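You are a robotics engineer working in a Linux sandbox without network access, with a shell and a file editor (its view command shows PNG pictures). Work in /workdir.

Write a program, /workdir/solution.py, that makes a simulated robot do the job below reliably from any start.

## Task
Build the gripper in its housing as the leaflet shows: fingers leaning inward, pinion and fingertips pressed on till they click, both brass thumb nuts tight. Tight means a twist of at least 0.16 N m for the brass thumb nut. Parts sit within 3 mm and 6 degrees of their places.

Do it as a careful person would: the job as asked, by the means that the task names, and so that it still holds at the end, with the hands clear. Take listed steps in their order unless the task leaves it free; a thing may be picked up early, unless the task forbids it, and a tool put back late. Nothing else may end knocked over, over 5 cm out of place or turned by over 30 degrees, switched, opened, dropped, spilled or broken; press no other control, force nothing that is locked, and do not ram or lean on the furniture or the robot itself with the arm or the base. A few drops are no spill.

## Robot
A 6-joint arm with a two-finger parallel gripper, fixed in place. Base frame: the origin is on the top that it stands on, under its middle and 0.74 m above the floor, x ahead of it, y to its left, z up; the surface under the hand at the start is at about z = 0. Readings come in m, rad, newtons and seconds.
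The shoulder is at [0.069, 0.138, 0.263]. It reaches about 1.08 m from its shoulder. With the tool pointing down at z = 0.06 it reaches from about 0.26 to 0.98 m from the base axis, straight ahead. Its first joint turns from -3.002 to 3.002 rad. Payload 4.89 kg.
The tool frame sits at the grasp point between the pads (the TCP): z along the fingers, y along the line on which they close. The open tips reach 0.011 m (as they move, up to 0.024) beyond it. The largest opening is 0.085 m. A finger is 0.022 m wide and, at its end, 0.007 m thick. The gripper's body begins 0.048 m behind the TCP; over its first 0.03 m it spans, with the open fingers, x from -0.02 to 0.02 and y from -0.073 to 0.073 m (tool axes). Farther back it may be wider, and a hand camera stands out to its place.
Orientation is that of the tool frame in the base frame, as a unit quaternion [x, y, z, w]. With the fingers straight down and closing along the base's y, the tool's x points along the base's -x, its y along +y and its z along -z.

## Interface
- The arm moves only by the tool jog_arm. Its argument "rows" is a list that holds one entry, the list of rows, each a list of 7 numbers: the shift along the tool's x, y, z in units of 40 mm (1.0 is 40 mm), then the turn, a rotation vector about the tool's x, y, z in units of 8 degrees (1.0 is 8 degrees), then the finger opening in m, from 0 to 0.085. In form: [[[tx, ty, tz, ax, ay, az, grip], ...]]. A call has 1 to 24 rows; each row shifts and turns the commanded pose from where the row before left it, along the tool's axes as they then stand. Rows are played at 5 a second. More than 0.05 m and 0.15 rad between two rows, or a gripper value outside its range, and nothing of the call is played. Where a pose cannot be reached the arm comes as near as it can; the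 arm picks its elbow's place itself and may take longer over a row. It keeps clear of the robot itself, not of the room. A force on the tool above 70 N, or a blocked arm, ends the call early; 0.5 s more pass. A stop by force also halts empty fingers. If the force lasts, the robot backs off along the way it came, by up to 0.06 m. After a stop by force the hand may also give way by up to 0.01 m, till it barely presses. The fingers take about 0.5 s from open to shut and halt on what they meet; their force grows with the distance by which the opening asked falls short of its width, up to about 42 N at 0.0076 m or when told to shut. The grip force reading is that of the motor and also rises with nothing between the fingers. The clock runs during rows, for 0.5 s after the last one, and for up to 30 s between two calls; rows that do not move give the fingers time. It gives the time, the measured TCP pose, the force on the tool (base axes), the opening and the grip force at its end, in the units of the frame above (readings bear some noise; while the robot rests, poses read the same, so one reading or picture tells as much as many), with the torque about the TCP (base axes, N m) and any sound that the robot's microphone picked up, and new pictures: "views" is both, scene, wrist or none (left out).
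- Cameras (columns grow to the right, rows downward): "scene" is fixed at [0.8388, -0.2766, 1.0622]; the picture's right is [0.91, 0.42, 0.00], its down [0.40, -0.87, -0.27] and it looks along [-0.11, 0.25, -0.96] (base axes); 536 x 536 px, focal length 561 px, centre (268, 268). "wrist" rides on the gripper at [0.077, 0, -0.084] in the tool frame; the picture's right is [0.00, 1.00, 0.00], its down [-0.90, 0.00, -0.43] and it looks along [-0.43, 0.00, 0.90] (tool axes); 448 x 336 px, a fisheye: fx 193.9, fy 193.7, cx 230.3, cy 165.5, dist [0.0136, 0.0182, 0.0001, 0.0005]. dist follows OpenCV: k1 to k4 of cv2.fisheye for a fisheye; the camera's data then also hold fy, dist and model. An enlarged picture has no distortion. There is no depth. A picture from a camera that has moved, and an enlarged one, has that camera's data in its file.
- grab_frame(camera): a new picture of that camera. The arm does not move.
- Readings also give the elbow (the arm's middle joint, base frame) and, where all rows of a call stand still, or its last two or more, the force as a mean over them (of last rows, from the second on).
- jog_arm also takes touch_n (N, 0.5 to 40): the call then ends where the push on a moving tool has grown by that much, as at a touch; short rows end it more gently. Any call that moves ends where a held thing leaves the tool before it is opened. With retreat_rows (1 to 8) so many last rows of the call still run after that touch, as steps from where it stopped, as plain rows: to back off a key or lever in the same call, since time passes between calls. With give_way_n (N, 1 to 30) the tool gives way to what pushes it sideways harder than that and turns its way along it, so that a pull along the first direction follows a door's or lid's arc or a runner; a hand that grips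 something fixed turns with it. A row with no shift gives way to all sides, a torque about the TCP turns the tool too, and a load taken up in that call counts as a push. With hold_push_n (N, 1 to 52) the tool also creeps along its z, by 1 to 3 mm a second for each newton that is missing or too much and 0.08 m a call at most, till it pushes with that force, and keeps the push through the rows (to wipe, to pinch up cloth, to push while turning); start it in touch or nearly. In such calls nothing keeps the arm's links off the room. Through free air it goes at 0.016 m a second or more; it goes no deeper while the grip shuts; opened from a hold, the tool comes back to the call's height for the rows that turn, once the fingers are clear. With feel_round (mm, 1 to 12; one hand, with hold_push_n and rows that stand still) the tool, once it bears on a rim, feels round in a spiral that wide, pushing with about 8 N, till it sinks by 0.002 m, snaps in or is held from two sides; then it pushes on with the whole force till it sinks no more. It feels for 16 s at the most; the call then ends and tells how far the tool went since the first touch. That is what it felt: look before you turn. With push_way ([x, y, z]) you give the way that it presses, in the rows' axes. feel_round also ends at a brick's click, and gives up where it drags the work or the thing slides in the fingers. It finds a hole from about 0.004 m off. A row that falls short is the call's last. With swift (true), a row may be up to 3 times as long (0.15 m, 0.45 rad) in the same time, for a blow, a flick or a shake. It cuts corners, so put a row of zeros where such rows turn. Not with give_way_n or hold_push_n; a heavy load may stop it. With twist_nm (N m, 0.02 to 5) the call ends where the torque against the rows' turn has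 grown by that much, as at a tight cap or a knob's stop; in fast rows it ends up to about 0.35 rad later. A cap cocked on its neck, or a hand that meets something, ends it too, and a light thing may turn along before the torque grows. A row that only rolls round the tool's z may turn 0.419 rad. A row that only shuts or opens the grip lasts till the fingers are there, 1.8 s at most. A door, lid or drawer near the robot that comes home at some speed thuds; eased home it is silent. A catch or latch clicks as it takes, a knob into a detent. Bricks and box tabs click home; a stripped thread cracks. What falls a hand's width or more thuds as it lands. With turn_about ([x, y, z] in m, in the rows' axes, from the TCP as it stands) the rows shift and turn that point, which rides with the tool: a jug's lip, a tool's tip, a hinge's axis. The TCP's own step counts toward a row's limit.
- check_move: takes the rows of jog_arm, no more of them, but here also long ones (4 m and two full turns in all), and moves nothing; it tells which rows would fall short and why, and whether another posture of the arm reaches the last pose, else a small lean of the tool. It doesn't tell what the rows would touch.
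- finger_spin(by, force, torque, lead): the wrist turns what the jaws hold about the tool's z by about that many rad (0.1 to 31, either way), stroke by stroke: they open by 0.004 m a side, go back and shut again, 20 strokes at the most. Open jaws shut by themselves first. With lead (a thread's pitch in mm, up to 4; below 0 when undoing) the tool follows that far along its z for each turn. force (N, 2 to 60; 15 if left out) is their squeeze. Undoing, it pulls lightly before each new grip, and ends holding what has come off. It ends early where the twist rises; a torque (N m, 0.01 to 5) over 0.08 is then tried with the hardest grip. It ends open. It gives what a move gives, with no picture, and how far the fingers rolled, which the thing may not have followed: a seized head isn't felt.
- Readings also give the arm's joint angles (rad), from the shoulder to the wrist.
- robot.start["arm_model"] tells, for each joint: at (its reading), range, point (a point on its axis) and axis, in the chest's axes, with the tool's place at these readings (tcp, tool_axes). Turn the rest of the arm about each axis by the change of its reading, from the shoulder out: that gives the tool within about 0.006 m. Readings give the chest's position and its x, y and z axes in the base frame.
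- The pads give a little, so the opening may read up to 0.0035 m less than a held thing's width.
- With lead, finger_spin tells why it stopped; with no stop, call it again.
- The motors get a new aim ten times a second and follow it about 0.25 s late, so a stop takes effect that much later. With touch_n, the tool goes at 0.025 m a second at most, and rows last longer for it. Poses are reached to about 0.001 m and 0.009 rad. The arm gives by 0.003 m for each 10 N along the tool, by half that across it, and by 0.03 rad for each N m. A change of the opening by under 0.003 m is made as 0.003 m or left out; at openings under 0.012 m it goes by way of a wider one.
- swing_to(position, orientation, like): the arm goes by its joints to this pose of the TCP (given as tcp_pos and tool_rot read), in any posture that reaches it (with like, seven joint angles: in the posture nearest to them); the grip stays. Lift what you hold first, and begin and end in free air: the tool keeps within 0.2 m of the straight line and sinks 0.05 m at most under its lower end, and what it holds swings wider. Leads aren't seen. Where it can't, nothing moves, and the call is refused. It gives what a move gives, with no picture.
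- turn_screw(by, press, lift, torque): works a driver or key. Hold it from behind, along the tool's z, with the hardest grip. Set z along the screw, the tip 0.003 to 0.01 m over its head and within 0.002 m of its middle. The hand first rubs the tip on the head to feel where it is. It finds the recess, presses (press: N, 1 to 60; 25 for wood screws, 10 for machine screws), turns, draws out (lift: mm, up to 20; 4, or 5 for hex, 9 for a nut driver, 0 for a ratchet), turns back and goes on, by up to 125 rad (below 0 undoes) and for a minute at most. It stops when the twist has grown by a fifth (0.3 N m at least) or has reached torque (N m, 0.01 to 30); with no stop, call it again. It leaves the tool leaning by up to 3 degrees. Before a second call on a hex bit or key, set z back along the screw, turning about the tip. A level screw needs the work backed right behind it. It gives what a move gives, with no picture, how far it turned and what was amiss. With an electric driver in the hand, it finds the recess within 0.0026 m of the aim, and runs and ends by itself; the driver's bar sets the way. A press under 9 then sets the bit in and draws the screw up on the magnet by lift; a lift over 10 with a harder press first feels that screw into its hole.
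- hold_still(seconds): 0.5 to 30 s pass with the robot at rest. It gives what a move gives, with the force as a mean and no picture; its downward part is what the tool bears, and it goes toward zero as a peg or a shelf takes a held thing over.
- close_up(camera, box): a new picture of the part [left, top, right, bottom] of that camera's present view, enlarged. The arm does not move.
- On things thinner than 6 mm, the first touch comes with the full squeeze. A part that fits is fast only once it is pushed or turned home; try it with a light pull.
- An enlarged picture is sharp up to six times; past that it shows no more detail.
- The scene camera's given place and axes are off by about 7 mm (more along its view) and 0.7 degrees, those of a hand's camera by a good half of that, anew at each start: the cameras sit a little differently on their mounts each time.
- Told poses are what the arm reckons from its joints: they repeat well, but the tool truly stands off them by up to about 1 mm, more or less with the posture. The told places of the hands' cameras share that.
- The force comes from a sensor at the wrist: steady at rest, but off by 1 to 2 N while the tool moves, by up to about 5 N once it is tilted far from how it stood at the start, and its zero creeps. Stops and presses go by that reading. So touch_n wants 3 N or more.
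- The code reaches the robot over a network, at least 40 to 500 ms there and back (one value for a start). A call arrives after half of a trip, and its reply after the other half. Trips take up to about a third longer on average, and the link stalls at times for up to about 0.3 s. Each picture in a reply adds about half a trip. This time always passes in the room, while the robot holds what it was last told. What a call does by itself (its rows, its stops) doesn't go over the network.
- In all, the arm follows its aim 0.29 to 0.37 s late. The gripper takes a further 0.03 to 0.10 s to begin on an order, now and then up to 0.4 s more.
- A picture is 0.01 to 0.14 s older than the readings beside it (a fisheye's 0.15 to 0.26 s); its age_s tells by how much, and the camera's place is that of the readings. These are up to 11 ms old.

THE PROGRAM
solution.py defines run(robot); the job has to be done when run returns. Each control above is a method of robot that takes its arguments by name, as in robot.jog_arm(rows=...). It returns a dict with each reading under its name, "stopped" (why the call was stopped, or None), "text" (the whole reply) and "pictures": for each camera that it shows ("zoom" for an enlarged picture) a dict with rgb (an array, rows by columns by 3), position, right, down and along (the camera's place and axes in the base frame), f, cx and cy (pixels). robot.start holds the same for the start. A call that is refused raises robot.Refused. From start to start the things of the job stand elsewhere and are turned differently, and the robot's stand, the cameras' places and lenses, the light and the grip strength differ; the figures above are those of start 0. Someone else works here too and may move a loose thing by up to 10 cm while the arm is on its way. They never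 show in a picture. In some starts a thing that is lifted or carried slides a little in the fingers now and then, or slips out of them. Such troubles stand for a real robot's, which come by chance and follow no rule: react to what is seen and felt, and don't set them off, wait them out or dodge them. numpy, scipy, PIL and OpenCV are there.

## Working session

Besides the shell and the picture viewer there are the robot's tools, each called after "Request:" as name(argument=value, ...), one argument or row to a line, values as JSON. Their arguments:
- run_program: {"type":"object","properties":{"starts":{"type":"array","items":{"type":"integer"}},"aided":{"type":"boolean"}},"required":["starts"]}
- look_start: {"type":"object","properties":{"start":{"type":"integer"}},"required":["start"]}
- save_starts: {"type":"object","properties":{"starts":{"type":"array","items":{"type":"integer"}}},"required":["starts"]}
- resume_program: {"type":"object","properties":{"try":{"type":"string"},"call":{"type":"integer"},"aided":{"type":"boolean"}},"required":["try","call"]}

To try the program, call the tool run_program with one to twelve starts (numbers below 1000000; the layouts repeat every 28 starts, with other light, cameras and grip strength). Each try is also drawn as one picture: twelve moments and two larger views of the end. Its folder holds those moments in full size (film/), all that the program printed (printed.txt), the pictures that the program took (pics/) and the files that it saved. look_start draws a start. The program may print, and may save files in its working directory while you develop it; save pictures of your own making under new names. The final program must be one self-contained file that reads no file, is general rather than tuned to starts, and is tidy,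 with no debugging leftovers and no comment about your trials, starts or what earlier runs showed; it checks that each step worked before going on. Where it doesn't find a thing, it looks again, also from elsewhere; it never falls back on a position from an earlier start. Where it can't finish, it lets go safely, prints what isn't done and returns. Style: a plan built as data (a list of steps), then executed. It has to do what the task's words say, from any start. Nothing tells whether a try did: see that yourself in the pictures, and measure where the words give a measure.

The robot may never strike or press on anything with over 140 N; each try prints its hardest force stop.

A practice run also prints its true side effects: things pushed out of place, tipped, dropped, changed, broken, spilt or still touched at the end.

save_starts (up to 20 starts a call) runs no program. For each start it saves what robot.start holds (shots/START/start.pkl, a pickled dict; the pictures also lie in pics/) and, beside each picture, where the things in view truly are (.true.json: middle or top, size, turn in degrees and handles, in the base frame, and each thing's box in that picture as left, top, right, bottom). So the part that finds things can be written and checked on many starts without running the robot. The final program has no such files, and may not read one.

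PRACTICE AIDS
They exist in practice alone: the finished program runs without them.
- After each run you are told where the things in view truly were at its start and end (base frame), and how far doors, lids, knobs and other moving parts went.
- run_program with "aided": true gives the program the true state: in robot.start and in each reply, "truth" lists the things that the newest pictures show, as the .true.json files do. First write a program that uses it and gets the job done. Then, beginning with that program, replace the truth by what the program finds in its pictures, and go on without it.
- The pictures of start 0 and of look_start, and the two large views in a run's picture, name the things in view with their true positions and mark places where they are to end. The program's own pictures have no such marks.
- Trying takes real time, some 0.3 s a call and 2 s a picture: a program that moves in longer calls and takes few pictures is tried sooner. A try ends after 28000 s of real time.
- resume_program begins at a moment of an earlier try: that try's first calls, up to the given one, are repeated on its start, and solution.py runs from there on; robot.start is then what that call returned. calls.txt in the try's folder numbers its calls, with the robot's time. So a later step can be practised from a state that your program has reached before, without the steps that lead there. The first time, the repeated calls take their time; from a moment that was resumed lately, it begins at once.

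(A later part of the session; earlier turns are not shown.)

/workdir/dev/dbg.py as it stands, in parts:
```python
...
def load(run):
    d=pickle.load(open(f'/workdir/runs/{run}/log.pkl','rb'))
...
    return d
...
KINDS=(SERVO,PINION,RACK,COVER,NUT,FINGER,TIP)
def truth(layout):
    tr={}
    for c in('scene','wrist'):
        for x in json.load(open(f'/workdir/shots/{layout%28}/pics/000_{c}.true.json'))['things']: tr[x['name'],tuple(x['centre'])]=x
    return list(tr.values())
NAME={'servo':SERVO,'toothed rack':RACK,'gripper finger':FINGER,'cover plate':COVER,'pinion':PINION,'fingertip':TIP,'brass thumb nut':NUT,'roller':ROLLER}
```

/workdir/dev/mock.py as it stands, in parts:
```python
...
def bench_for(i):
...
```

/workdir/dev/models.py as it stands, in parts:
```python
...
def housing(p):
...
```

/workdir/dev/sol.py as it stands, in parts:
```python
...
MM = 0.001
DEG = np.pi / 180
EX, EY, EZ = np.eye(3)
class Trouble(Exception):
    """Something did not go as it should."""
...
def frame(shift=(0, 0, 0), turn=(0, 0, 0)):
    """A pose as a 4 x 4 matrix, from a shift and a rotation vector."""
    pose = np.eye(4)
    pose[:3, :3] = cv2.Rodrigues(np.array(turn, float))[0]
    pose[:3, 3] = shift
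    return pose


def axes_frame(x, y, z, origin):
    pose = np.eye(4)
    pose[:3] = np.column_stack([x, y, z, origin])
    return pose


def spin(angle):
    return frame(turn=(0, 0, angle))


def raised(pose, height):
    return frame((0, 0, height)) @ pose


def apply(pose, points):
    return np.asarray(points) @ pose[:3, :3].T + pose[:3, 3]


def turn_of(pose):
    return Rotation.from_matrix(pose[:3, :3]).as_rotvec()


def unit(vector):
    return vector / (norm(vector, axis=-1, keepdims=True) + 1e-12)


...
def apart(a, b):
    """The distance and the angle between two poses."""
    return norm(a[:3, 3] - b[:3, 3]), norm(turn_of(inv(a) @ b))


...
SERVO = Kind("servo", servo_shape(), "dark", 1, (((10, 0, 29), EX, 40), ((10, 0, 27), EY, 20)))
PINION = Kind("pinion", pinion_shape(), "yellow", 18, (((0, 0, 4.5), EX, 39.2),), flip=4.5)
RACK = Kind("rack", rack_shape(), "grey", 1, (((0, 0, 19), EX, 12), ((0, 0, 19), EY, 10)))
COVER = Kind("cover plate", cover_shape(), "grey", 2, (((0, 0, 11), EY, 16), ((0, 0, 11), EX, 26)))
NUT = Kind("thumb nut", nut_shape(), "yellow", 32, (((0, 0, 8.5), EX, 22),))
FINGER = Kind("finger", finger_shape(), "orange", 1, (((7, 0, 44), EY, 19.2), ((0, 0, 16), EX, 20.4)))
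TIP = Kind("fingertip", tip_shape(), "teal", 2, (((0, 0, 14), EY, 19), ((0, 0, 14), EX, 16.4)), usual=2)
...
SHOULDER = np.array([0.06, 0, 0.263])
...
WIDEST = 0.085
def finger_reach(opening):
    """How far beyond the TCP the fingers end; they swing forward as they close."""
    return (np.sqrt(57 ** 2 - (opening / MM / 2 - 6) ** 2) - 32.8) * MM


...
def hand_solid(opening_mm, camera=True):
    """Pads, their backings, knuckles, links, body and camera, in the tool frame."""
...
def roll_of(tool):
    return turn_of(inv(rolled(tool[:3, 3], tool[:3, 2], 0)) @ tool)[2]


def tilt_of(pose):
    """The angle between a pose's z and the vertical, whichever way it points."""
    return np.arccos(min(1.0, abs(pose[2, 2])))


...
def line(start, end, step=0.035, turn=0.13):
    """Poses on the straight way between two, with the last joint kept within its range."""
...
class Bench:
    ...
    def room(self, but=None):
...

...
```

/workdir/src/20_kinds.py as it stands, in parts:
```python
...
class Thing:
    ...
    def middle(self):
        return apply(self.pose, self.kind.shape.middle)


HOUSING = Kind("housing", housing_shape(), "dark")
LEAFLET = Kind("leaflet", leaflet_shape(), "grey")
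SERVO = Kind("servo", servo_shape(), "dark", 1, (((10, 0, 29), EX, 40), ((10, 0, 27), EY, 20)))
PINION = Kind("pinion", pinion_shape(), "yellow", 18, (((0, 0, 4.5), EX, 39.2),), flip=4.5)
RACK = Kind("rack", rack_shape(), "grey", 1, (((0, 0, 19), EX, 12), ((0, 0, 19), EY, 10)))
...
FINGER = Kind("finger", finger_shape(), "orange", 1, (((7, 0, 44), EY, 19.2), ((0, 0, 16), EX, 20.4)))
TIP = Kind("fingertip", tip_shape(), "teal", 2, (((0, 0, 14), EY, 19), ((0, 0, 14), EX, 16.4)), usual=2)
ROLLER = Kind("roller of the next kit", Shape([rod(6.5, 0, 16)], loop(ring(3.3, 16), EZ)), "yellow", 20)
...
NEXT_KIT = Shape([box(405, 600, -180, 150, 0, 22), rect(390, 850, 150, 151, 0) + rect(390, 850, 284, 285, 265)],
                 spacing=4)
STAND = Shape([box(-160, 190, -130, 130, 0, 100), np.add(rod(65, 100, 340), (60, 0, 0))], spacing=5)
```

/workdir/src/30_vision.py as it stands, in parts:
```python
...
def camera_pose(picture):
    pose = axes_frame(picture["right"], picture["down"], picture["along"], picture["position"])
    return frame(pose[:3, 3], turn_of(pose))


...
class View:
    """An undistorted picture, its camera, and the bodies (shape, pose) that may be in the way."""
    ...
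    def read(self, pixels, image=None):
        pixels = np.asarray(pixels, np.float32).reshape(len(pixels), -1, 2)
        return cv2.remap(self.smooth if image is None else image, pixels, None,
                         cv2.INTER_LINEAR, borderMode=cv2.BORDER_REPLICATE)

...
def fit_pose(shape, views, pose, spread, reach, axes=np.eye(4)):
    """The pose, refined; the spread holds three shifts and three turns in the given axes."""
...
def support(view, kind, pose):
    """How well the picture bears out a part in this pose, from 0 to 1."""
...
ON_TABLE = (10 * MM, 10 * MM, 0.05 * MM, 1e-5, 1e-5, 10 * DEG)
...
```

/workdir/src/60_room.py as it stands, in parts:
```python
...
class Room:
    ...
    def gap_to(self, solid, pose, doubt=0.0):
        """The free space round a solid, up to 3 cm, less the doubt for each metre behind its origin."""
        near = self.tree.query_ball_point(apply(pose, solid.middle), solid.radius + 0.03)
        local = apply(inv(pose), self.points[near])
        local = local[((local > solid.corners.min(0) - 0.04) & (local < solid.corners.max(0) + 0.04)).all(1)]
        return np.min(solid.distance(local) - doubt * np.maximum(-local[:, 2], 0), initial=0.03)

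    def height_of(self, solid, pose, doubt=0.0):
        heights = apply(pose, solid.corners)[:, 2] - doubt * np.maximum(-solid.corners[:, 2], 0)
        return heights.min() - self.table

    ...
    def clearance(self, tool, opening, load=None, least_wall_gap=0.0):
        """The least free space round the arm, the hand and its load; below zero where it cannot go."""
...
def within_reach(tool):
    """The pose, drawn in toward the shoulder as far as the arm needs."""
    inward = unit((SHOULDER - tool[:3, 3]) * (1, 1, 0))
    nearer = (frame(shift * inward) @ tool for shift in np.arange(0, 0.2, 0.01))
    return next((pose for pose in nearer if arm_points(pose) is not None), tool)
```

```bash
cd /workdir && cat src/40_body.py src/50_arm.py src/60_room.py src/70_bench.py
```

```text
# ---------------------------------------------------------------- the robot's body

SHOULDER = np.array([0.06, 0, 0.263])
UPPER_ARM, FOREARM, SIDESTEP, WRIST_LINK, HAND_LENGTH = 0.425, 0.392, 0.134, 0.1, 0.242
UPPER_ARM_SIDESTEP = 0.158
LINK_RADII = np.linspace([0.06, 0.06, 0.06, 0.05, 0.05, 0.05], [0.06, 0.06, 0.05, 0.05, 0.05, 0.045], 7).ravel()
ROLL_LIMIT = 2.95
WIDEST = 0.085


def finger_reach(opening):
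    """How far beyond the TCP the fingers end; they swing forward as they close."""
    return (np.sqrt(57 ** 2 - (opening / MM / 2 - 6) ** 2) - 32.8) * MM


@lru_cache
def hand_solid(opening_mm, camera=True):
    """Pads, their backings, knuckles, links, body and camera, in the tool frame."""
    end = finger_reach(opening_mm * MM) / MM
    pieces = [box(-38, 38, -38, 38, -180, -86), box(-20, 20, -38, 38, -86, -50), box(-57, -32, -15, 15, -125, -86)]
    if camera:
        pieces.append(box(38, 99, -15, 15, -125, -86))
    for s in (1, -1):
        face, back, knuckle = (s * (opening_mm / 2 + y) for y in (0, 6.5, 33))
        pieces += [box(-11, 11, face, back, end - 37.5, end - 2.5) + rect(-8.5, 8.5, face, back, end),
                   box(-7.5, 7.5, back, back + s * 6.5, end - 39, end - 14)
                   + rect(-7.5, 7.5, back, back + s * 4, end - 6),
                   box(-14, 14, face, knuckle, end - 60, end - 38) + rect(-14, 14, s * 20, s * 71, -70),
                   rect(-19.5, 19.5, face, face + s * 13, end - 40) + rect(-19.5, 19.5, 0, s * 25, -60),
                   box(-14, 14, 0, s * 71, -93, -66)]
    return Solid(pieces)


def wrist_axes(position, along):
    """For a TCP and the tool's z: the axes of the elbow and of the middle wrist joint."""
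    x, y, _ = position - HAND_LENGTH * along - SHOULDER
    heading = np.arctan2(y, x) - np.arcsin(min(1.0, SIDESTEP / np.hypot(x, y)))
    elbow_axis = np.array([-np.sin(heading), np.cos(heading), 0])
    return elbow_axis, unit(np.cross(along, elbow_axis))


def rolled(position, along, roll):
    """The tool's pose with its last joint at this angle."""
    _, outward = wrist_axes(position, along)
    return axes_frame(-outward, np.cross(outward, along), along, position) @ spin(roll)


def roll_of(tool):
    return turn_of(inv(rolled(tool[:3, 3], tool[:3, 2], 0)) @ tool)[2]


def tilt_of(pose):
    """The angle between a pose's z and the vertical, whichever way it points."""
    return np.arccos(min(1.0, abs(pose[2, 2])))


def arm_points(tool):
    """The centres of balls (LINK_RADII) that fill the arm's links, or None where it cannot hold the tool so."""
    elbow_axis, outward = wrist_axes(tool[:3, 3], tool[:3, 2])
    wrist = tool[:3, 3] - HAND_LENGTH * tool[:3, 2]
    bend = wrist - WRIST_LINK * outward
    span = bend - SIDESTEP * elbow_axis - SHOULDER
    length = norm(span)
    if not 0.2 < length < UPPER_ARM + FOREARM - 0.005 or abs(roll_of(tool)) > ROLL_LIMIT:
        return None
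    ahead = (UPPER_ARM ** 2 - FOREARM ** 2 + length ** 2) / (2 * length)
    elbow = SHOULDER + (ahead * span + np.sqrt(UPPER_ARM ** 2 - ahead ** 2) * np.cross(span, elbow_axis)) / length
    aside = UPPER_ARM_SIDESTEP * elbow_axis
    chain = np.array([SHOULDER + aside, elbow + aside, elbow, SHOULDER + span, bend, wrist,
                      wrist + 0.06 * tool[:3, 2]])
    return np.linspace(chain[:-1], chain[1:], 7).reshape(-1, 3)


def line(start, end, step=0.035, turn=0.13):
    """Poses on the straight way between two, with the last joint kept within its range."""
    rolls, lean = (roll_of(start), roll_of(end)), swing(start[:3, 2], end[:3, 2])
    distance, angle = apart(start, end)
    if abs(rolls[1] - rolls[0]) > 1:
        angle = max(angle, abs(rolls[1] - rolls[0]))
    for count in range(int(max(distance / step, angle / turn)) + 1, 200, 2):
        poses = [rolled(start[:3, 3] + share * (end - start)[:3, 3],
                        frame(turn=share * lean)[:3, :3] @ start[:3, 2],
                        rolls[0] + share * (rolls[1] - rolls[0]))
                 for share in np.linspace(0, 1, count + 1)]
        if all(apart(a, b)[1] < 0.145 for a, b in zip(poses, poses[1:])):
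            break
    return poses[1:]


# ---------------------------------------------------------------- the arm and its cameras

class Arm:
    """Moves the tool, works the fingers and takes pictures."""

    def __init__(self, robot):
        self.robot = robot
        self.lenses = robot.start["pictures"]
        self.opening = min(WIDEST, robot.start["finger_gap"])
        self.sounds = []
        self.note(robot.start)
        self.told_mount = inv(self.tool) @ camera_pose(self.lenses["wrist"])
        self.mount_error = np.eye(4)

    @property
    def mount(self):
        return self.told_mount @ self.mount_error

    def note(self, reply):
        self.reply = reply
        self.tool = frame(reply["tcp_pos"], Rotation.from_quat(reply["tool_rot"]).as_rotvec())
        self.gap = reply["finger_gap"]
        self.force = np.array(reply["force"])
        return reply

    def call(self, control, **arguments):
        try:
            return self.note(getattr(self.robot, control)(**arguments))
        except self.robot.Refused as refusal:
            raise Trouble(f"{control} was refused: {refusal}") from None

    def follow(self, poses, rest=0, **guards):
        """Go through the poses and rest there for some rows; tells why it stopped early, if it did."""
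        steps = [inv(a) @ b for a, b in zip([self.tool, *poses], poses)] + rest * [np.eye(4)]
        rows = [np.r_[step[:3, 3] / 0.04, turn_of(step) / (8 * DEG), self.opening].tolist() for step in steps]
        for first in range(0, len(rows), 24):
            stopped = self.call("jog_arm", rows=[rows[first:first + 24]], **guards)["stopped"]
            if stopped:
                return stopped
        return None

    def move(self, tool, step=0.035, rest=0, **guards):
        return self.follow(line(self.tool, tool, step), rest, **guards)

    def set_fingers(self, opening):
        self.opening = float(np.clip(opening, 0, WIDEST))
        self.follow([], rest=2)

    def scene_view(self):
        picture = self.robot.grab_frame(camera="scene")["pictures"]["scene"]
        return View(picture["rgb"], camera_pose(picture), picture["f"], (picture["cx"], picture["cy"]))

    def wrist_view(self, point, radius):
        """An enlarged picture of the ball round a point, from where the hand stands."""
        lens = self.lenses["wrist"]
        size = np.array(lens["rgb"].shape[1::-1])
        local = apply(inv(self.tool @ self.mount), point)
        off_axis = np.arctan2(norm(local[:2]), local[2])
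        bent = off_axis * np.polyval([*lens["dist"][::-1], 1], off_axis ** 2)
        half = np.clip(lens["f"] * np.arctan(radius / norm(local)), size[0] / 12, size[1] / 2.4)
        centre = np.clip((lens["cx"], lens["cy"]) + lens["f"] * bent * unit(local[:2]), half, size - half)
        window = np.r_[centre - half, centre + half].round().astype(int).tolist()
        picture = self.robot.close_up(camera="wrist", box=window)["pictures"]["zoom"]
        return View(picture["rgb"], self.tool @ self.mount, picture["f"], (picture["cx"], picture["cy"]),
                    [(hand_solid(round(self.gap / MM), camera=False), self.tool)])


# ---------------------------------------------------------------- keeping clear

class Room:
    """The bench and the bodies (shape, pose) on it, for telling where the arm may go."""

    def __init__(self, housing, bodies):
        self.table = housing[2, 3]
        self.backward = unit(housing[:3, 1] * (1, 1, 0))
        # A robot that stands close to the wall may come as near to it as its own shoulder must.
        self.wall = max(self.backward @ housing[:3, 3] + WALL,
                        self.backward @ SHOULDER + UPPER_ARM_SIDESTEP + LINK_RADII[0] + MM)
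        self.points = np.vstack([apply(pose, shape.cloud) for shape, pose in [*bodies, (NEXT_KIT, housing), (STAND, np.eye(4))]])
        self.tree = KDTree(self.points)

    def gap_to(self, solid, pose, doubt=0.0):
        """The free space round a solid, up to 3 cm, less the doubt for each metre behind its origin."""
        near = self.tree.query_ball_point(apply(pose, solid.middle), solid.radius + 0.03)
        local = apply(inv(pose), self.points[near])
        local = local[((local > solid.corners.min(0) - 0.04) & (local < solid.corners.max(0) + 0.04)).all(1)]
        return np.min(solid.distance(local) - doubt * np.maximum(-local[:, 2], 0), initial=0.03)

    def height_of(self, solid, pose, doubt=0.0):
        heights = apply(pose, solid.corners)[:, 2] - doubt * np.maximum(-solid.corners[:, 2], 0)
        return heights.min() - self.table

    def wall_gap(self, tool):
        links = arm_points(tool)
        if links is None:
            return -1.0
        hand = apply(tool, hand_solid(round(WIDEST / MM)).corners)
        return self.wall - max((links @ self.backward + LINK_RADII).max(), (hand @ self.backward).max() + 0.01)

    def clearance(self, tool, opening, load=None, least_wall_gap=0.0):
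        """The least free space round the arm, the hand and its load; below zero where it cannot go."""
        if self.wall_gap(tool) < least_wall_gap:
            return -1.0
        links, hand = arm_points(tool), hand_solid(round(opening / MM))
        links_free = np.minimum(self.tree.query(links, distance_upper_bound=0.1)[0], links[:, 2] - self.table)
        gaps = [(links_free - LINK_RADII).min() - 0.01, self.gap_to(hand, tool, 0.06), self.height_of(hand, tool, 0.06)]
        if load:
            gaps += [gap(load.kind.shape, tool @ load.pose) for gap in (self.gap_to, self.height_of)]
        return min(gaps)

    def plain_route(self, start, goal, opening, load):
        """The lowest clear way up, across and down, as poses; None where there is none."""
        wall_gap = np.clip(self.wall_gap(start), -0.03, 0)
        ends = [self.clearance(end, opening, load, wall_gap) for end in (start, goal)]
        needed = np.clip(min(ends) - MM, -5 * MM, 15 * MM)
        lowest = max(start[2, 3], goal[2, 3])
        for height in np.arange(lowest, max(lowest, 0.4) + 0.01, 0.025):
            corners = [start, *(within_reach(raised(end, height - end[2, 3])) for end in (start, goal)), goal]
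            legs = [line(a, b) for a, b in zip(corners, corners[1:]) if max(apart(a, b)) > 1e-4]
            if all(self.clearance(pose, opening, load, wall_gap) >= needed for leg in legs for pose in leg):
                return [pose for leg in legs for pose in leg + leg[-1:]]
        return None

    def route(self, start, goal, opening, load=None):
        """A clear way, if need be by first stretching the arm out ahead."""
        poses = self.plain_route(start, goal, opening, load)
        if poses is not None:
            return poses
        elbow_axis, _ = wrist_axes(start[:3, 3], start[:3, 2])
        ahead = 0.5 * np.cross(elbow_axis, EZ) + SIDESTEP * elbow_axis + 0.08 * EZ
        for turn in sorted(np.arange(-40, 41, 2) * DEG, key=abs):
            via = rolled(SHOULDER + apply(spin(turn), ahead), -EZ, roll_of(start))
            first = self.plain_route(start, via, opening, load)
            second = first and self.plain_route(via, goal, opening, load)
            if second:
                return first + second
        return None


def within_reach(tool):
    """The pose, drawn in toward the shoulder as far as the arm needs."""
    inward = unit((SHOULDER - tool[:3, 3]) * (1, 1, 0))
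    nearer = (frame(shift * inward) @ tool for shift in np.arange(0, 0.2, 0.01))
    return next((pose for pose in nearer if arm_points(pose) is not None), tool)


# ---------------------------------------------------------------- the bench

SIGHT = unit(np.array([-0.2, 0, 1]))    # a line of sight past the fingers, in the tool frame
LEANS = [0, 0.2, *(size * 1j ** quarter for size in (0.4, 0.7) for quarter in np.arange(0, 4, 0.5))]
SURVEY = [(x, y, 0) for y, row in ((-0.19, (-0.27, 0, 0.27)), (0.08, (0.27, 0, -0.27))) for x in row]


class Bench:
    """What is known of the things on the bench, and the ways to look at them."""

    def __init__(self, arm):
        self.arm = arm
        self.housing = self.leaflet = self.held = None
        self.loose, self.fitted = [], {}

    @property
    def table(self):
        return self.housing.pose[2, 3]

    def bodies(self, but=None):
        things = [self.housing, self.leaflet, *self.fitted.values(), *self.loose]
        return [thing.body for thing in things if thing is not but]

    def room(self, but=None):
        return Room(self.housing.pose, self.bodies(but))

    def travel(self, goal, rest=0):
        arm = self.arm
        poses = self.room().route(arm.tool, goal, arm.gap, self.held)
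        if poses is None:
            raise Trouble("there is no clear way for the arm")
        stopped = arm.follow(poses, rest)
        if stopped:
            raise Trouble(f"the arm stopped on its way: {stopped}")

    def sighting(self, point, distance, lean, roll):
        """The tool's pose that has the camera at this distance from the point.

        The lean is a complex number: radians away from the shoulder, and to the left.
        """
        outward = unit((point - SHOULDER) * (1, 1, 0))
        along = -frame(turn=np.imag(lean) * outward + np.real(lean) * np.cross(outward, EZ))[:3, 2]
        tool = frame(point)
        for _ in range(3):
            tool = rolled(tool[:3, 3], along, roll)
            tool[:3, 3] = point - tool[:3, :3] @ (distance * SIGHT + self.arm.mount[:3, 3])
        return tool

    def look(self, points, distance, radius, but=None, avoid=None):
        """Take the camera to where it sees these points best, and take a picture."""
        arm, room, bodies, middle = self.arm, self.room(), self.bodies(but), points.mean(0)
        now = roll_of(arm.tool)

        def cost(tool):
            eye = apply(tool, arm.mount[:3, 3])
            sameness = 0 if avoid is None else -min(2.0, apart(tool, avoid)[1])
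            return (np.arccos(unit(eye - middle)[2]) + 0.3 * tilt_of(tool) + 0.06 * abs(roll_of(tool) - now)
                    + 2 * hidden(eye, points, bodies).mean() + 0.3 * sameness)

        tools = [self.sighting(middle, distance, lean, roll) for lean in LEANS for roll in np.linspace(-2.8, 2.8, 9)]
        tools = [tool for tool in tools if arm_points(tool) is not None]
        for tool in sorted(tools, key=cost):
            if room.clearance(tool, arm.gap, self.held) > 0.015:
                self.travel(tool, rest=2)
                return arm.wrist_view(middle, radius)
        raise Trouble("the camera cannot get to look there")

    def find_fixtures(self):
        """Find the housing and the leaflet behind it in the scene picture."""
        view = self.arm.scene_view()
        quality, pose = find_housing(view)
        if quality < 0.4:
            raise Trouble("the housing is not to be seen")
        self.housing = Thing(HOUSING, pose)
        facing = [spin(turn_of(pose)[2]) @ LEAFLET.rests[0]]
        self.leaflet = Thing(LEAFLET, match(view, LEAFLET, apply(pose, (0, 0.24, 0)), 0.1, facing, 25 * DEG)[1])

    def calibrate(self):
        """Look at the housing from all round, to learn its true pose and that of the hand's camera."""
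        arm, housing, room = self.arm, self.housing, self.room()
        leaflet = inv(housing.pose) @ self.leaflet.pose
        views = []
        for lean, roll in ((0, -2.4), (0.4, -1.6), (0, -0.8), (-0.3, 0), (0, 0.8), (0.4, 1.6), (0, 2.4)):
            middle = apply(housing.pose, (0, 0, 0.07))
            tool = self.sighting(middle, 0.24, lean, roll)
            if room.clearance(tool, arm.gap) < 0.015:
                continue
            self.travel(tool, rest=3)
            views.append(arm.wrist_view(middle, 0.09))
            if len(views) == 1:
                housing.pose = match(views[0], HOUSING, middle * (1, 1, 0), 0.03, HOUSING.rests[:1])[1]
        housing.pose, arm.mount_error = fit_housing_and_mount(views, housing.pose)
        self.leaflet.pose = housing.pose @ leaflet
```

```bash
cd /workdir && cat dev/dbg.py dev/mock.py dev/log.py dev/e5.py dev/t5.py dev/t3.py build.sh; ls runs; cat shots/8/pics/*scene*.true.json | head -80
```

```text
import pickle, numpy as np, cv2, json, time, sys
from PIL import Image
from sol import *
np.set_printoptions(precision=2,suppress=True,linewidth=170)
def overlay(view,items,scale=1,text=''):
    im=cv2.resize(view.rgb,None,fx=scale,fy=scale,interpolation=cv2.INTER_CUBIC).copy()
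    for sh,pose in items:
        for u in view.pixels(apply(pose,sh.points[edges_in(view,sh,pose)])):
            x,y=np.round((u+.5)*scale-.5).astype(int); im[y:y+1,x:x+1]=(0,255,0)
    cv2.putText(im,text,(3,14),0,0.45,(255,0,0),1)
    return im
def sheet(tiles,out,cols,size=None):
    size=size or tiles[0].shape[0]
    tiles=[cv2.resize(t,(size,size),interpolation=cv2.INTER_AREA) if t.shape[:2]!=(size,size) else t for t in tiles]
    while len(tiles)%cols: tiles.append(tiles[0]*0)
    Image.fromarray(np.vstack([np.hstack(tiles[i:i+cols]) for i in range(0,len(tiles),cols)])).save(out)
def load(run):
    d=pickle.load(open(f'/workdir/runs/{run}/log.pkl','rb'))
    d['V']=[View(v['rgb'],v['camera'],v['focal'],v['centre'],[(hand_solid(round(v['gap']/MM),camera=False),v['tool'])]) for v in d['views']]
    return d
def resid(view,shape,pose):
    ch=edges_in(view,shape,pose); px,n=view.outline(shape,pose,ch); m,w=view.find_edges(px,n,2.5); return np.median(abs(m[w>0.3]))*view.pixel_size(apply(pose,shape.middle))*1000
KINDS=(SERVO,PINION,RACK,COVER,NUT,FINGER,TIP)
def truth(layout):
    tr={}
    for c in('scene','wrist'):
        for x in json.load(open(f'/workdir/shots/{layout%28}/pics/000_{c}.true.json'))['things']: tr[x['name'],tuple(x['centre'])]=x
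    return list(tr.values())
NAME={'servo':SERVO,'toothed rack':RACK,'gripper finger':FINGER,'cover plate':COVER,'pinion':PINION,'fingertip':TIP,'brass thumb nut':NUT,'roller':ROLLER}
from dbg import *
import sol
HL=pickle.load(open('HL28.pkl','rb'))
def bench_for(i):
    s=pickle.load(open(f'../shots/{i}/start.pkl','rb')); H,L=HL[i]
    class R: start=s
    arm=Arm(R); b=Bench(arm); b.housing=Thing(HOUSING,H); b.leaflet=Thing(LEAFLET,L)
    def follow(poses,rest=0,**k):
        for a,c in zip([arm.tool,*poses],poses):
            d,an=apart(a,c); assert d<0.05 and an<0.15,(d,an)
        if poses: arm.tool=poses[-1]
        arm.rows=getattr(arm,'rows',0)+len(poses)+rest
    arm.follow=follow; arm.wrist_view=lambda p,r: None
    return b


# ---- dev logging
import pickle, time
np.set_printoptions(precision=2, suppress=True, linewidth=170)
LOG = []
_wv = Arm.wrist_view
def _logged(self, point, radius):
    v = _wv(self, point, radius)
    LOG.append(dict(rgb=v.rgb, camera=v.camera, focal=v.focal, centre=v.centre + 0.5, tool=self.tool, gap=self.gap, t=self.reply['time_s']))
    return v
Arm.wrist_view = _logged
def dump(**k):
    pickle.dump(dict(views=LOG, **k), open('log.pkl', 'wb'))
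def run(robot):
    arm = Arm(robot); b = Bench(arm)
    try:
        b.find_fixtures()
        arm.set_fingers(WIDEST)
        H0 = b.housing.pose
        t = time.process_time(); b.calibrate()
        print('cal', len(LOG), time.process_time() - t, (inv(H0) @ b.housing.pose)[:3, 3] / MM, b.housing.pose[:3, 3] / MM, turn_of(b.housing.pose) / DEG, arm.mount_error[:3, 3] / MM, turn_of(arm.mount_error) / DEG)
        ncal = len(LOG)
        for spot in SURVEY:
            b.look(apply(b.housing.pose, [spot]), 0.36, 0.19)
        print(arm.reply['time_s'])
    finally:
        dump(H=b.housing.pose, L=b.leaflet.pose, E=arm.mount_error)
from dbg import *
tiles=[]
for s in [int(a) for a in sys.argv[1:]]:
    d=load(f'016_start{s}'); tr=[x for x in truth(s) if x['name'] in NAME]; got={i:[] for i in range(len(tr))}; fp=[]; t=time.time(); n=0
    for v in d['V'][-6:]:
        v=v.among([(HOUSING.shape,d['H']),(LEAFLET.shape,d['L'])]); F=[]
        for kind in (FINGER,TIP,PINION,NUT,ROLLER,SERVO,RACK,COVER):
            for near in spots_for(v,kind,d['H'][2,3]):
                x,y,_=apply(inv(d['H']),near)
                if not(-0.5<x<0.42 and abs(y)<0.37): continue
                q,pose=match(v,kind,near,0.005+0.4*kind.shape.radius,kind.rests[:kind.usual]); n+=1
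                f=Thing(kind,pose,q)
                m=[i for i,x in enumerate(tr) if NAME[x['name']] is f.kind and norm(f.middle-x['centre'])<0.005]
                if m: got[m[0]].append(round(f.support*100))
                elif q>0.3 and (f.kind is not ROLLER or x<0.35): fp.append((f.kind.name[-5:],round(f.support*100),round(x*1000),round(y*1000)))
                if q>0.5: F.append(f); v=v.among([f.body])
        v.blockers=v.blockers[:3]; tiles.append(overlay(v,[f.body for f in F]))
    print(s,'%.0fs %d'%(time.time()-t,n),' '.join(f"{NAME[tr[i]['name']].name[-5:]}{g}" for i,g in got.items() if tr[i]['name']!='roller'),'\n   FP',fp,flush=True)
pickle.dump(tiles,open('/tmp/tiles.pkl','wb'))
from dbg import *
HL=pickle.load(open('HL28.pkl','rb')); tiles=[]
for i in (0,2,11,16,18,20,25,26,5):
    s=pickle.load(open(f'../shots/{i}/start.pkl','rb')); p=s['pictures']['scene']
    v=View(p['rgb'],camera_pose(p),p['f'],(p['cx'],p['cy'])); H,L=HL[i]
    im=overlay(v,[(LEAFLET.shape,L)],text=str(i))
    for a,b in (((-.6,.44,0),(.9,.44,0)),((.39,.15,0),(.85,.15,0)),((.39,.15,0),(.39,.284,.265)),((-.6,-.36,0),(.9,-.36,0)),((-.5,-.4,0),(-.5,.44,0))):
        u=v.pixels(apply(H,[a,b])).round().astype(int); cv2.line(im,tuple(u[0].tolist()),tuple(u[1].tolist()),(255,0,0),1)
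    tiles.append(im)
sheet(tiles,'/tmp/m.png',3,440)
for i in range(28):
    s=pickle.load(open(f'../shots/{i}/start.pkl','rb')); H,L=HL[i]
    class R: start=s
    arm=Arm(R); b=Bench(arm); b.housing=Thing(HOUSING,H); b.leaflet=Thing(LEAFLET,L); room=b.room()
    t=time.time(); goals=[b.sighting(apply(H,(0,0,.07)),0.24,l,r) for l,r in ((0, -2.4), (0.4, -1.6), (0, -0.8), (-0.3, 0), (0, 0.8), (0.4, 1.6), (0, 2.4))]
    r=room.route(arm.tool,goals[0],0.085)
    print(i,apply(inv(H),SHOULDER)[:2],'%.3f'%room.clearance(arm.tool,.085),[round(room.clearance(g,.085)*1000) for g in goals],r and (len(r),round(max(p[2,3] for p in r),2),round(min(room.clearance(p,.085) for p in r),3)),'%.1fs'%(time.time()-t))
#!/bin/bash
cd /workdir; cat src/[0-9]*.py > dev/sol.py
if [ -n "$1" ]; then cat dev/sol.py "$@" > solution.py; else cp dev/sol.py solution.py; fi
003_start0
004_start0
005_start8
006_start8
007_start7
008_start11
008_start2
008_start23
008_start8
009_start23
010_start23
011_start23
012_start23
013_start23
014_start23
015_start23
016_start0
016_start11
016_start18
016_start2
016_start23
016_start26
{"time_s": 0.0, "things": [{"name": "servo", "centre": [0.573, -0.185, 0.022], "size": [0.04, 0.02, 0.044], "yaw": -48.0, "tilt": 0, "foot_top_z": [0.0, 0.044], "box": [204, 275, 220, 301]}, {"name": "toothed rack", "centre": [0.743, 0.135, 0.016], "size": [0.083, 0.041, 0.032], "yaw": 19.0, "tilt": 0, "foot_top_z": [0.0, 0.032], "box": [365, 250, 402, 289]}, {"name": "gripper finger", "centre": [0.76, -0.048, 0.032], "size": [0.028, 0.019, 0.064], "yaw": -69.0, "tilt": 0, "foot_top_z": [0.0, 0.064], "box": [316, 313, 331, 331]}, {"name": "toothed rack", "centre": [0.873, -0.154, 0.016], "size": [0.083, 0.041, 0.032], "yaw": 96.0, "tilt": 0, "foot_top_z": [0.0, 0.032], "box": [291,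 393, 338, 428]}, {"name": "gripper finger", "centre": [0.625, 0.1, 0.032], "size": [0.028, 0.019, 0.064], "yaw": -5.0, "tilt": 0, "foot_top_z": [0.0, 0.064], "box": [332, 223, 349, 241]}, {"name": "cover plate", "centre": [0.861, 0.01, 0.009], "size": [0.052, 0.114, 0.017], "yaw": 170.0, "tilt": 0, "foot_top_z": [0.0, 0.017], "box": [347, 327, 408, 372]}, {"name": "pinion", "centre": [0.588, -0.119, 0.005], "size": [0.039, 0.04, 0.009], "yaw": 111.0, "tilt": 0, "foot_top_z": [0.0, 0.009], "box": [234, 269, 253, 288]}, {"name": "fingertip", "centre": [0.814, -0.11, 0.008], "size": [0.016, 0.019, 0.023], "yaw": -147.0, "tilt": 90, "foot_top_z": [0.0, 0.016], "box": [307, 357, 322, 371]}, {"name": "fingertip", "centre": [0.625, -0.038, 0.008], "size": [0.016, 0.019, 0.023], "yaw": 19.0, "tilt": 90, "foot_top_z": [0.0, 0.016], "box": [279, 264, 293, 279]}, {"name": "brass thumb nut", "centre": [0.887, 0.11, 0.007], "size": [0.022, 0.022, 0.013], "yaw": -132.0, "tilt": 0, "foot_top_z": [0.0, 0.013], "box": [420, 324, 432, 337]}, {"name": "brass thumb nut", "centre": [0.952, -0.032, 0.007], "size": [0.022, 0.022, 0.013], "yaw": -110.0, "tilt": 0, "foot_top_z": [0.0, 0.013], "box": [386, 394, 399, 407]}]}
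```

View /workdir/start0/pics/000_scene.png

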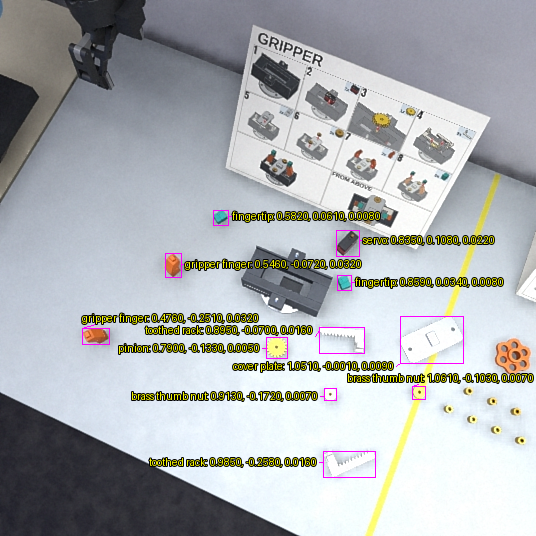

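```bash
cd /workdir && cat > src/50_arm.py <<'EOF'
# ---------------------------------------------------------------- the arm and its cameras

class Arm:
    """Moves the tool, works the fingers and takes pictures.

    `aim` is the pose that the arm was told, `tool` the pose that it has.
    """

    def __init__(self, robot):
        self.robot = robot
        self.lens = robot.start["pictures"]["wrist"]
        self.opening = min(WIDEST, robot.start["finger_gap"])
        self.note(robot.start)
        self.aim = self.tool
        self.told_mount = inv(self.tool) @ camera_pose(self.lens)
        self.mount_error = np.eye(4)
        self.pictures = 1
        self.clicked = False

    @property
    def mount(self):
        return self.told_mount @ self.mount_error

    def note(self, reply):
        self.tool = frame(reply["tcp_pos"], Rotation.from_quat(reply["tool_rot"]).as_rotvec())
        self.gap = reply["finger_gap"]
        self.force = np.array(reply["force"])

    def call(self, control, **arguments):
        try:
            reply = getattr(self.robot, control)(**arguments)
        except self.robot.Refused as refusal:
            raise Trouble(f"{control} was refused: {refusal}") from None
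        self.note(reply)
        self.clicked |= "click" in str(reply.get("sound"))
        return reply

    def follow(self, poses, rest=0, **guards):
        """Aim at the poses in turn and rest for some rows; tells why it stopped early, if it did."""
        aims = [self.aim, *poses]
        steps = [inv(a) @ b for a, b in zip(aims, poses)] + rest * [np.eye(4)]
        rows = [np.r_[step[:3, 3] / 0.04, turn_of(step) / (8 * DEG), self.opening].tolist() for step in steps]
        stopped = None
        while rows and not stopped:
            stopped = self.call("jog_arm", rows=[rows[:24]], **guards)["stopped"]
            del rows[:24]
        distance, angle = apart(aims[-1], self.tool)
        self.aim = self.tool if stopped or distance > 2.5 * MM or angle > 1.2 * DEG else aims[-1]
        return stopped

    def move(self, tool, rest=0, step=0.035, **guards):
        """Go straight to a pose nearby, allowing for how far the tool stands off its aim."""
        return self.follow(line(self.aim, tool @ inv(self.tool) @ self.aim, step), rest, **guards)

    def rise(self, height, rest=0, step=0.035, **guards):
        return self.move(raised(self.tool, height), rest, step, **guards)

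    def set_fingers(self, opening):
        self.opening = float(np.clip(opening, 0, WIDEST))
        self.follow([], rest=3)

    def scene_view(self):
        picture = self.robot.grab_frame(camera="scene")["pictures"]["scene"]
        return View(picture["rgb"], camera_pose(picture), picture["f"], (picture["cx"], picture["cy"]))

    def wrist_view(self, point, radius):
        """An enlarged picture of the ball round a point, from where the hand stands."""
        lens, size = self.lens, np.array(self.lens["rgb"].shape[1::-1])
        local = apply(inv(self.tool @ self.mount), point)
        off_axis = np.arctan2(norm(local[:2]), local[2])
        bent = off_axis * np.polyval([*lens["dist"][::-1], 1], off_axis ** 2)
        half = np.clip(lens["f"] * np.arctan(radius / norm(local)), size[0] / 12, size[1] / 2.4)
        centre = np.clip((lens["cx"], lens["cy"]) + lens["f"] * bent * unit(local[:2]), half, size - half)
        window = np.r_[centre - half, centre + half].round().astype(int).tolist()
        picture = self.robot.close_up(camera="wrist", box=window)["pictures"]["zoom"]
        self.steady_by(camera_pose(picture))
        return View(picture["rgb"], self.tool @ self.mount, picture["f"], (picture["cx"], picture["cy"]),
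                    [(hand_solid(round(self.gap / MM), camera=False), self.tool)])

    def steady_by(self, camera):
        """The camera's told place is steadier than the tool's, so take the tool's from it."""
        self.pictures += 1
        off = inv(self.tool @ self.told_mount) @ camera
        self.told_mount = self.told_mount @ frame(off[:3, 3] / self.pictures, turn_of(off) / self.pictures)
        self.tool = camera @ inv(self.told_mount)


EOF
python3 - <<'EOF'
import re
p='/workdir/src/60_room.py'; s=open(p).read()
a=s.index('    def plain_route'); b=s.index('    def route')
s=s[:a]+'''    def clear_down_to(self, tool, openings):
        """The least free space round the hand as it comes straight down to this pose."""
        least = np.inf
        for height, opening in product((0, HOVER, HOVER / 2), openings):
            least = min(least, self.clearance(raised(tool, height), opening))
            if least < 0:
                break
        return least

    def plain_route(self, start, goal, opening, load):
        """The lowest clear way up, across and down, as poses; None where there is none."""
        wall_gap = np.clip(self.wall_gap(start), -0.03, 0)

        def clear(poses, needed):
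            return all(self.clearance(pose, opening, load, wall_gap) >= needed for pose in poses)

        at_ends = min(self.clearance(end, opening, load, wall_gap) for end in (start, goal))
        least = np.clip(at_ends - MM, -5 * MM, 15 * MM)
        lowest = max(start[2, 3], goal[2, 3])
        if apart(start, goal)[0] > 0.08:
            hanging = apply(start @ load.pose, load.kind.shape.corners)[:, 2].min() if load else start[2, 3] - 0.025
            lowest = max(lowest, self.table + CRUISE + start[2, 3] - hanging)
        for across, height in product(sorted({15 * MM, least})[::-1], np.arange(lowest, max(lowest, 0.4) + 0.01, 0.02)):
            corners = [start, *(within_reach(raised(end, height - end[2, 3])) for end in (start, goal)), goal]
            legs = [line(a, b) if max(apart(a, b)) > 1e-4 else [] for a, b in zip(corners, corners[1:])]
            if clear(legs[1], across) and clear(legs[0] + legs[2], least):
                return [pose for leg in legs for pose in leg + leg[-1:]]
        return None

'''+s[b:]
s=s.replace('''class Room:''','''HOVER = 0.05        # the hand waits this high over a part
CRUISE = 0.075      # on long ways it passes over the tallest part, wherever that may be


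class Room:''')
s=s.replace('''        self.points = np.vstack([apply(pose, shape.cloud) for shape, pose in [*bodies, (NEXT_KIT, housing), (STAND, np.eye(4))]])
''','''        bodies = [*bodies, (NEXT_KIT, housing), (STAND, np.eye(4))]
        self.points = np.vstack([apply(pose, shape.cloud) for shape, pose in bodies])
''')
open(p,'w').write(s)
EOF
cat > src/65_grips.py <<'EOF'
# ---------------------------------------------------------------- choosing grips

BITES = np.array([6, 4, 2, 0, -2]) * MM     # how far past a grip's centre the fingers may end
TILTS = np.array([0, 15, -15, 25, -25, 35, -35, 45, -45, 55, -55]) * DEG
STAGES = [(x, y, 0) for x in np.arange(-0.33, 0.34, 0.03) for y in np.arange(-0.3, 0.13, 0.03)]
LEAST_GAP = 1.2 * MM


@dataclass
class Grip:
    """A way to hold a part; the hold is the part's pose in the tool frame."""

    hold: np.ndarray
    width: float
    cost: float

    def tool_for(self, pose):
        return pose @ inv(self.hold)

    @property
    def wide(self):
        return self.width + 11 * MM

    @property
    def loose(self):
        return self.width + 5 * MM


def grips_on(thing, room, tilts):
    """The grips with which the hand can take a part from where it lies; the best come first."""
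    kind, grips = thing.kind, []
    twins = kind.twins[::kind.fold // 16 or 1]
    for (rank, (centre, axis, width)), twin, tilt in product(enumerate(kind.grips), twins, tilts):
        pose = thing.pose @ twin
        closing = pose[:3, :3] @ axis
        if abs(closing[2]) > 0.3:
            continue
        along = apply(frame(turn=tilt * closing), unit(closing * closing[2] - EZ))
        for side, bite in product((closing, -closing), BITES):
            tcp = apply(pose, np.multiply(centre, MM)) + (bite - finger_reach(width * MM)) * along
            tool = axes_frame(np.cross(side, along), side, along, tcp)
            cost = 0.3 * rank + abs(tilt) - 0.05 * bite / MM + 0.04 * roll_of(tool) ** 2
            grips.append(Grip(inv(tool) @ thing.pose, width * MM, cost))
    for grip in sorted(grips, key=lambda grip: grip.cost):
        if can_take(thing, grip, room):
            yield grip


def can_take(thing, grip, room):
    tool, shut = grip.tool_for(thing.pose), hand_solid(round(grip.width / MM))
    if room.height_of(shut, tool) < 1.5 * MM or room.clear_down_to(tool, [grip.wide]) < LEAST_GAP:
        return False
    hand, cloud = hand_solid(round(grip.loose / MM)), thing.kind.shape.cloud
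    return all(hand.distance(apply(inv(raised(tool, height)) @ thing.pose, cloud)).min() > MM
               for height in (0, 0.01, 0.025))


def elbow_room(room, tool, opening):
    """A reward for free space round the hand."""
    return min(room.gap_to(hand_solid(round(opening / MM)), tool), 8 * MM) / (8 * MM)


def best_seat(kind, grip, seat, room):
    """(Cost, pose) for the best of the like poses in which this grip can put the part on its seat."""
    options = []
    for twin in kind.twins:
        tool = grip.tool_for(seat @ twin)
        if tool[2, 2] < -0.98 and room.clear_down_to(tool, [grip.loose]) > LEAST_GAP / 2:
            options.append((0.04 * roll_of(tool) ** 2 - elbow_room(room, tool, grip.loose), seat @ twin))
    return min(options, key=lambda option: option[0], default=None)


def direct_grip(thing, seat, room):
    """The best grip from straight above that takes a part from where it lies to its seat, or None."""
    if not thing.upright:
        return None
    options = []
    for grip in grips_on(thing, room, [0]):
        seating = best_seat(thing.kind, grip, seat, room)
        if seating:
            options.append((grip.cost + seating[0] - elbow_room(room, grip.tool_for(thing.pose), grip.wide), grip))
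        if len(options) == 8:
            break
    return min(options, key=lambda option: option[0], default=(0, None))[1]


def free_spots(room, housing, near, radius):
    """A few spots on the table with room round them, in easy reach and near a point."""
    spots = apply(housing, STAGES)
    free = np.min([room.tree.query(spots + height * EZ)[0] for height in (0.01, 0.06)], axis=0) - radius
    reach = norm((spots - SHOULDER)[:, :2], axis=1)
    costs = norm(spots - near, axis=1) + 2 * np.maximum(abs(reach - 0.62), 0.12) - 5 * np.minimum(free, 0.07)
    costs[free < 0.015] = np.inf
    chosen = []
    while len(chosen) < 5 and np.isfinite(costs.min()):
        chosen.append(spots[costs.argmin()])
        costs[norm(spots - chosen[-1], axis=1) < 0.07] = np.inf
    return chosen


def standings(kind, grip):
    """The poses at the origin in which this grip can set a part down; the nearest to upright first."""
    poses = [rest @ twin for rest in kind.rests for twin in kind.twins]
    tools = [grip.tool_for(pose) for pose in poses]
    usable = [(round(-pose[2, 2], 1), tool[2, 2], i) for i, (pose, tool) in enumerate(zip(poses, tools))
              if abs(tool[2, 1]) < 0.1 and tool[2, 2] < -np.cos(TILTS.max() + 3 * DEG)]
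    return [poses[i] for *_, i in sorted(usable)]


def place_for(kind, grip, standing, spots, room, seat=None):
    """A pose like this standing on one of the spots; with a seat, one from which it can go there next."""
    for spot in spots:
        poses = [frame(spot, yaw * EZ) @ standing for yaw in np.arange(0, 360, 20) * DEG]
        tools = [grip.tool_for(pose) for pose in poses]
        costs = [0.1 * roll_of(tool) ** 2 - tool[:3, 2] @ unit((spot - SHOULDER) * (1, 1, 0)) for tool in tools]
        for i in np.argsort(costs):
            if room.clear_down_to(tools[i], [grip.width, grip.wide]) > LEAST_GAP:
                if seat is None or direct_grip(Thing(kind, poses[i]), seat, room):
                    return poses[i]
    return None


def relay(thing, seat, room, housing):
    """A (grip, pose) that takes a part to a better place on the table: upright if it can be, else nearer to it."""
    kind = thing.kind
    spots = free_spots(room, housing, thing.middle, kind.shape.radius)
    options = []
    for grip in grips_on(thing, room, TILTS):
        for standing in standings(kind, grip)[:1]:
            cramped = 1 - elbow_room(room, grip.tool_for(thing.pose), grip.wide)
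            steepest = max(tilt_of(grip.tool_for(pose)) for pose in (thing.pose, standing))
            options.append((grip.cost + cramped + 2 * steepest - 5 * standing[2, 2], grip, standing))
    for _, grip, standing in sorted(options, key=lambda option: option[0]):
        pose = place_for(kind, grip, standing, spots, room, seat if standing[2, 2] > 0.99 else None)
        if pose is not None:
            return grip, pose
    raise Trouble(f"the hand cannot get at the {kind.name}")


EOF
python3 - <<'EOF'
p='/workdir/src/20_kinds.py'; s=open(p).read()
s=s.replace('''        return apply(self.pose, self.kind.shape.middle)

''','''        return apply(self.pose, self.kind.shape.middle)

    @property
    def upright(self):
        return max((self.pose @ twin)[2, 2] for twin in self.kind.twins) > 0.985

''')
s=s.replace('(((10, 0, 29), EX, 40), ((10, 0, 27), EY, 20))','(((10, 0, 32), EX, 40), ((10, 0, 27), EY, 20))')
s=s.replace('(((0, 0, 14), EY, 19), ((0, 0, 14), EX, 16.4))','(((0, 0, 14), EY, 19), ((0, 0, 14), EX, 16.4), ((0, 0, 11.5), EZ, 23))')
open(p,'w').write(s)
EOF
./build.sh; cd dev; python3 - <<'EOF'
from dbg import *
for k in KINDS: print(k.name,[ (r[2,:3].round(2).tolist()) for r in k.rests])
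for x in truth(8): print(x)
EOF
```

```text
servo [[0.0, 0.0, 1.0], [1.0, 0.0, 0.0], [0.0, 1.0, 0.0], [0.0, -1.0, 0.0], [-0.29, 0.0, -0.96], [-1.0, 0.0, 0.0]]
pinion [[0.0, 0.0, 1.0], [1.0, 0.0, 0.0], [0.98, 0.17, 0.0]]
rack [[0.0, 0.0, 1.0], [1.0, 0.0, -0.09], [0.0, 0.67, -0.75], [-0.38, -0.89, -0.24]]
cover plate [[0.0, 0.0, 1.0], [1.0, 0.0, 0.0], [0.0, 1.0, 0.0], [-0.0, 0.0, -1.0]]
thumb nut [[0.0, 0.0, 1.0], [1.0, 0.1, 0.0], [0.79, 0.08, 0.61], [-0.0, 0.0, -1.0]]
finger [[0.0, 0.0, 1.0], [0.92, 0.0, -0.38], [0.0, 1.0, 0.0], [0.0, -1.0, 0.0], [-0.98, 0.0, 0.19]]
fingertip [[0.0, 0.0, 1.0], [1.0, 0.0, 0.0], [0.0, 1.0, 0.0], [-0.0, 0.0, -1.0]]
{'name': 'servo', 'centre': [0.573, -0.185, 0.022], 'size': [0.04, 0.02, 0.044], 'yaw': -48.0, 'tilt': 0, 'foot_top_z': [0.0, 0.044], 'box': [283, 115, 308, 139]}
{'name': 'toothed rack', 'centre': [0.743, 0.135, 0.016], 'size': [0.083, 0.041, 0.032], 'yaw': 19.0, 'tilt': 0, 'foot_top_z': [0.0, 0.032]}
{'name': 'gripper finger', 'centre': [0.76, -0.048, 0.032], 'size': [0.028, 0.019, 0.064], 'yaw': -69.0, 'tilt': 0, 'foot_top_z': [0.0, 0.064], 'box': [327, 190, 341, 211]}
{'name': 'toothed rack', 'centre': [0.873, -0.154, 0.016], 'size': [0.083, 0.041, 0.032], 'yaw': 96.0, 'tilt': 0, 'foot_top_z': [0.0, 0.032], 'box': [275, 222, 302, 235]}
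{'name': 'gripper finger', 'centre': [0.625, 0.1, 0.032], 'size': [0.028, 0.019, 0.064], 'yaw': -5.0, 'tilt': 0, 'foot_top_z': [0.0, 0.064], 'box': [381, 145, 400, 163]}
{'name': 'cover plate', 'centre': [0.861, 0.01, 0.009], 'size': [0.052, 0.114, 0.017], 'yaw': 170.0, 'tilt': 0, 'foot_top_z': [0.0, 0.017], 'box': [330, 211, 355, 230]}
{'name': 'pinion', 'centre': [0.588, -0.119, 0.005], 'size': [0.039, 0.04, 0.009], 'yaw': 111.0, 'tilt': 0, 'foot_top_z': [0.0, 0.009], 'box': [312, 123, 329, 142]}
{'name': 'fingertip', 'centre': [0.814, -0.11, 0.008], 'size': [0.016, 0.019, 0.023], 'yaw': -147.0, 'tilt': 90, 'foot_top_z': [0.0, 0.016]}
{'name': 'fingertip', 'centre': [0.625, -0.038, 0.008], 'size': [0.016, 0.019, 0.023], 'yaw': 19.0, 'tilt': 90, 'foot_top_z': [0.0, 0.016], 'box': [342, 142, 351, 156]}
{'name': 'brass thumb nut', 'centre': [0.887, 0.11, 0.007], 'size': [0.022, 0.022, 0.013], 'yaw': -132.0, 'tilt': 0, 'foot_top_z': [0.0, 0.013], 'box': [358, 220, 365, 228]}
{'name': 'brass thumb nut', 'centre': [0.952, -0.032, 0.007], 'size': [0.022, 0.022, 0.013], 'yaw': -110.0, 'tilt': 0, 'foot_top_z': [0.0, 0.013]}
```

```bash
cd /workdir/dev && cat >> dbg.py <<'EOF'
def true_thing(x,off=0):
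    k=NAME[x['name']]; rest=k.rests[1 if x['tilt']>45 else 0]
    p=spin((x['yaw']+off)*DEG)@rest; m=apply(p,k.shape.middle)
    return Thing(k,frame((x['centre'][0]-m[0],x['centre'][1]-m[1],x['foot_top_z'][0]))@p)
EOF
timeout 300 python3 - <<'EOF'
from dbg import *
for s in (2,18):
    d=load(f'016_start{s}')
    for x in truth(s):
        if x['name'] not in NAME or x['name'] in('roller','brass thumb nut','pinion'): continue
        r=[]
        for off in (0,90,180,270):
            t=true_thing(x,off)
            r.append(max(support(v,t.kind,fit_pose(t.kind.shape,[v],t.pose,ON_TABLE,3*MM)) for v in d['V'][-6:]))
        print(s,x['name'],np.array(r))
EOF
```

```text
2 servo [0.81 0.29 0.81 0.26]
2 toothed rack [0.58 0.11 0.16 0.12]
2 gripper finger [0.74 0.14 0.49 0.1 ]
2 toothed rack [0.81 0.1  0.18 0.13]
2 gripper finger [0.75 0.46 0.28 0.18]
2 cover plate [0.86 0.17 0.86 0.17]
2 fingertip [0.61 0.34 0.64 0.33]
2 fingertip [0.39 0.36 0.49 0.43]
18 servo [0.66 0.2  0.63 0.2 ]
18 toothed rack [0.54 0.15 0.25 0.11]
18 gripper finger [0.68 0.22 0.27 0.27]
18 toothed rack [0.58 0.17 0.15 0.15]
18 gripper finger [0.8  0.46 0.51 0.39]
18 cover plate [0.66 0.12 0.66 0.12]
18 fingertip [0.55 0.24 0.58 0.15]
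18 fingertip [0.67 0.41 0.61 0.4 ]
```

```bash
cd /workdir/dev && cat > t8.py <<'EOF'
from mock import *
SEATS=[(SERVO,(0,0,32),0),(PINION,(0,0,70),0),(RACK,(-53,0,69.8),0),(RACK,(53,0,69.8),180),(COVER,(0,0,79.5),0),(NUT,(0,45.9,84.3),0),(NUT,(0,-45.9,84.3),0),
(FINGER,(-53,0,78),0),(FINGER,(53,0,78),180),(TIP,(-43,0,133.9),0),(TIP,(43,0,133.9),0)]
off=int(sys.argv[1])
for i in [int(a) for a in sys.argv[2:]] or range(28):
    b=bench_for(i); H=b.housing.pose; t=time.time()
    b.loose=[true_thing(x,off if x['name']=='fingertip' else 0) for x in truth(i) if x['name'] in NAME and x['name']!='roller']
    for th in b.loose: th.pose[2,3]+=H[2,3]
    out=[]
    for n,(kind,at,yaw) in enumerate(SEATS):
        seat=H@frame(np.array(at)*MM,yaw*DEG*EZ)
        c=[x for x in b.loose if x.kind is kind]
        if not c: out.append(kind.name[-3:]+'?'); continue
        th=c[0]; room=b.room(th); s=kind.name[-3:]
        for k in range(4):
            g=direct_grip(th,seat,room)
            if g: s+='(%d)'%round((finger_reach(g.width)-apply(g.hold,[kk[0] for kk in kind.grips if abs(kk[2]*MM-g.width)<1e-6][0]*np.array(MM))[2])/MM); break
            try: g,p=relay(th,seat,room,H)
            except Trouble as e: s+='FAIL'; break
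            s+='>%d/%d'%(round(tilt_of(g.tool_for(th.pose))/DEG),round(tilt_of(g.tool_for(p))/DEG)); th.pose=p
        b.loose.remove(th); b.fitted[n]=Thing(kind,seat); out.append(s)
    print(i,' '.join(out),'%.0fs'%(time.time()-t),flush=True)
EOF
timeout 550 python3 t8.py 0 8 0 11
```

```text
8 rvo(6) ion(2) ack(6) ack(6) ate(4) nut(6) nut(6) ger(6) ger>0/0(6) tip>35/55(6) tip>45/45(6) 16s
0 rvo(6) ion(2) ack>15/15(6) ack(6) ate>25/25(4) nut(6) nut>25/25(6) ger(6) ger(6) tip>45/45(6) tip>15/15>0/0>0/0>0/0 28s
11 rvo(0) ion(2) ack(6) ack>35/35(6) ate(4) nut(6) nut(6) ger(6) ger(6) tip>15/15>0/0>0/0>0/0 tip>45/45(6) 21s
```

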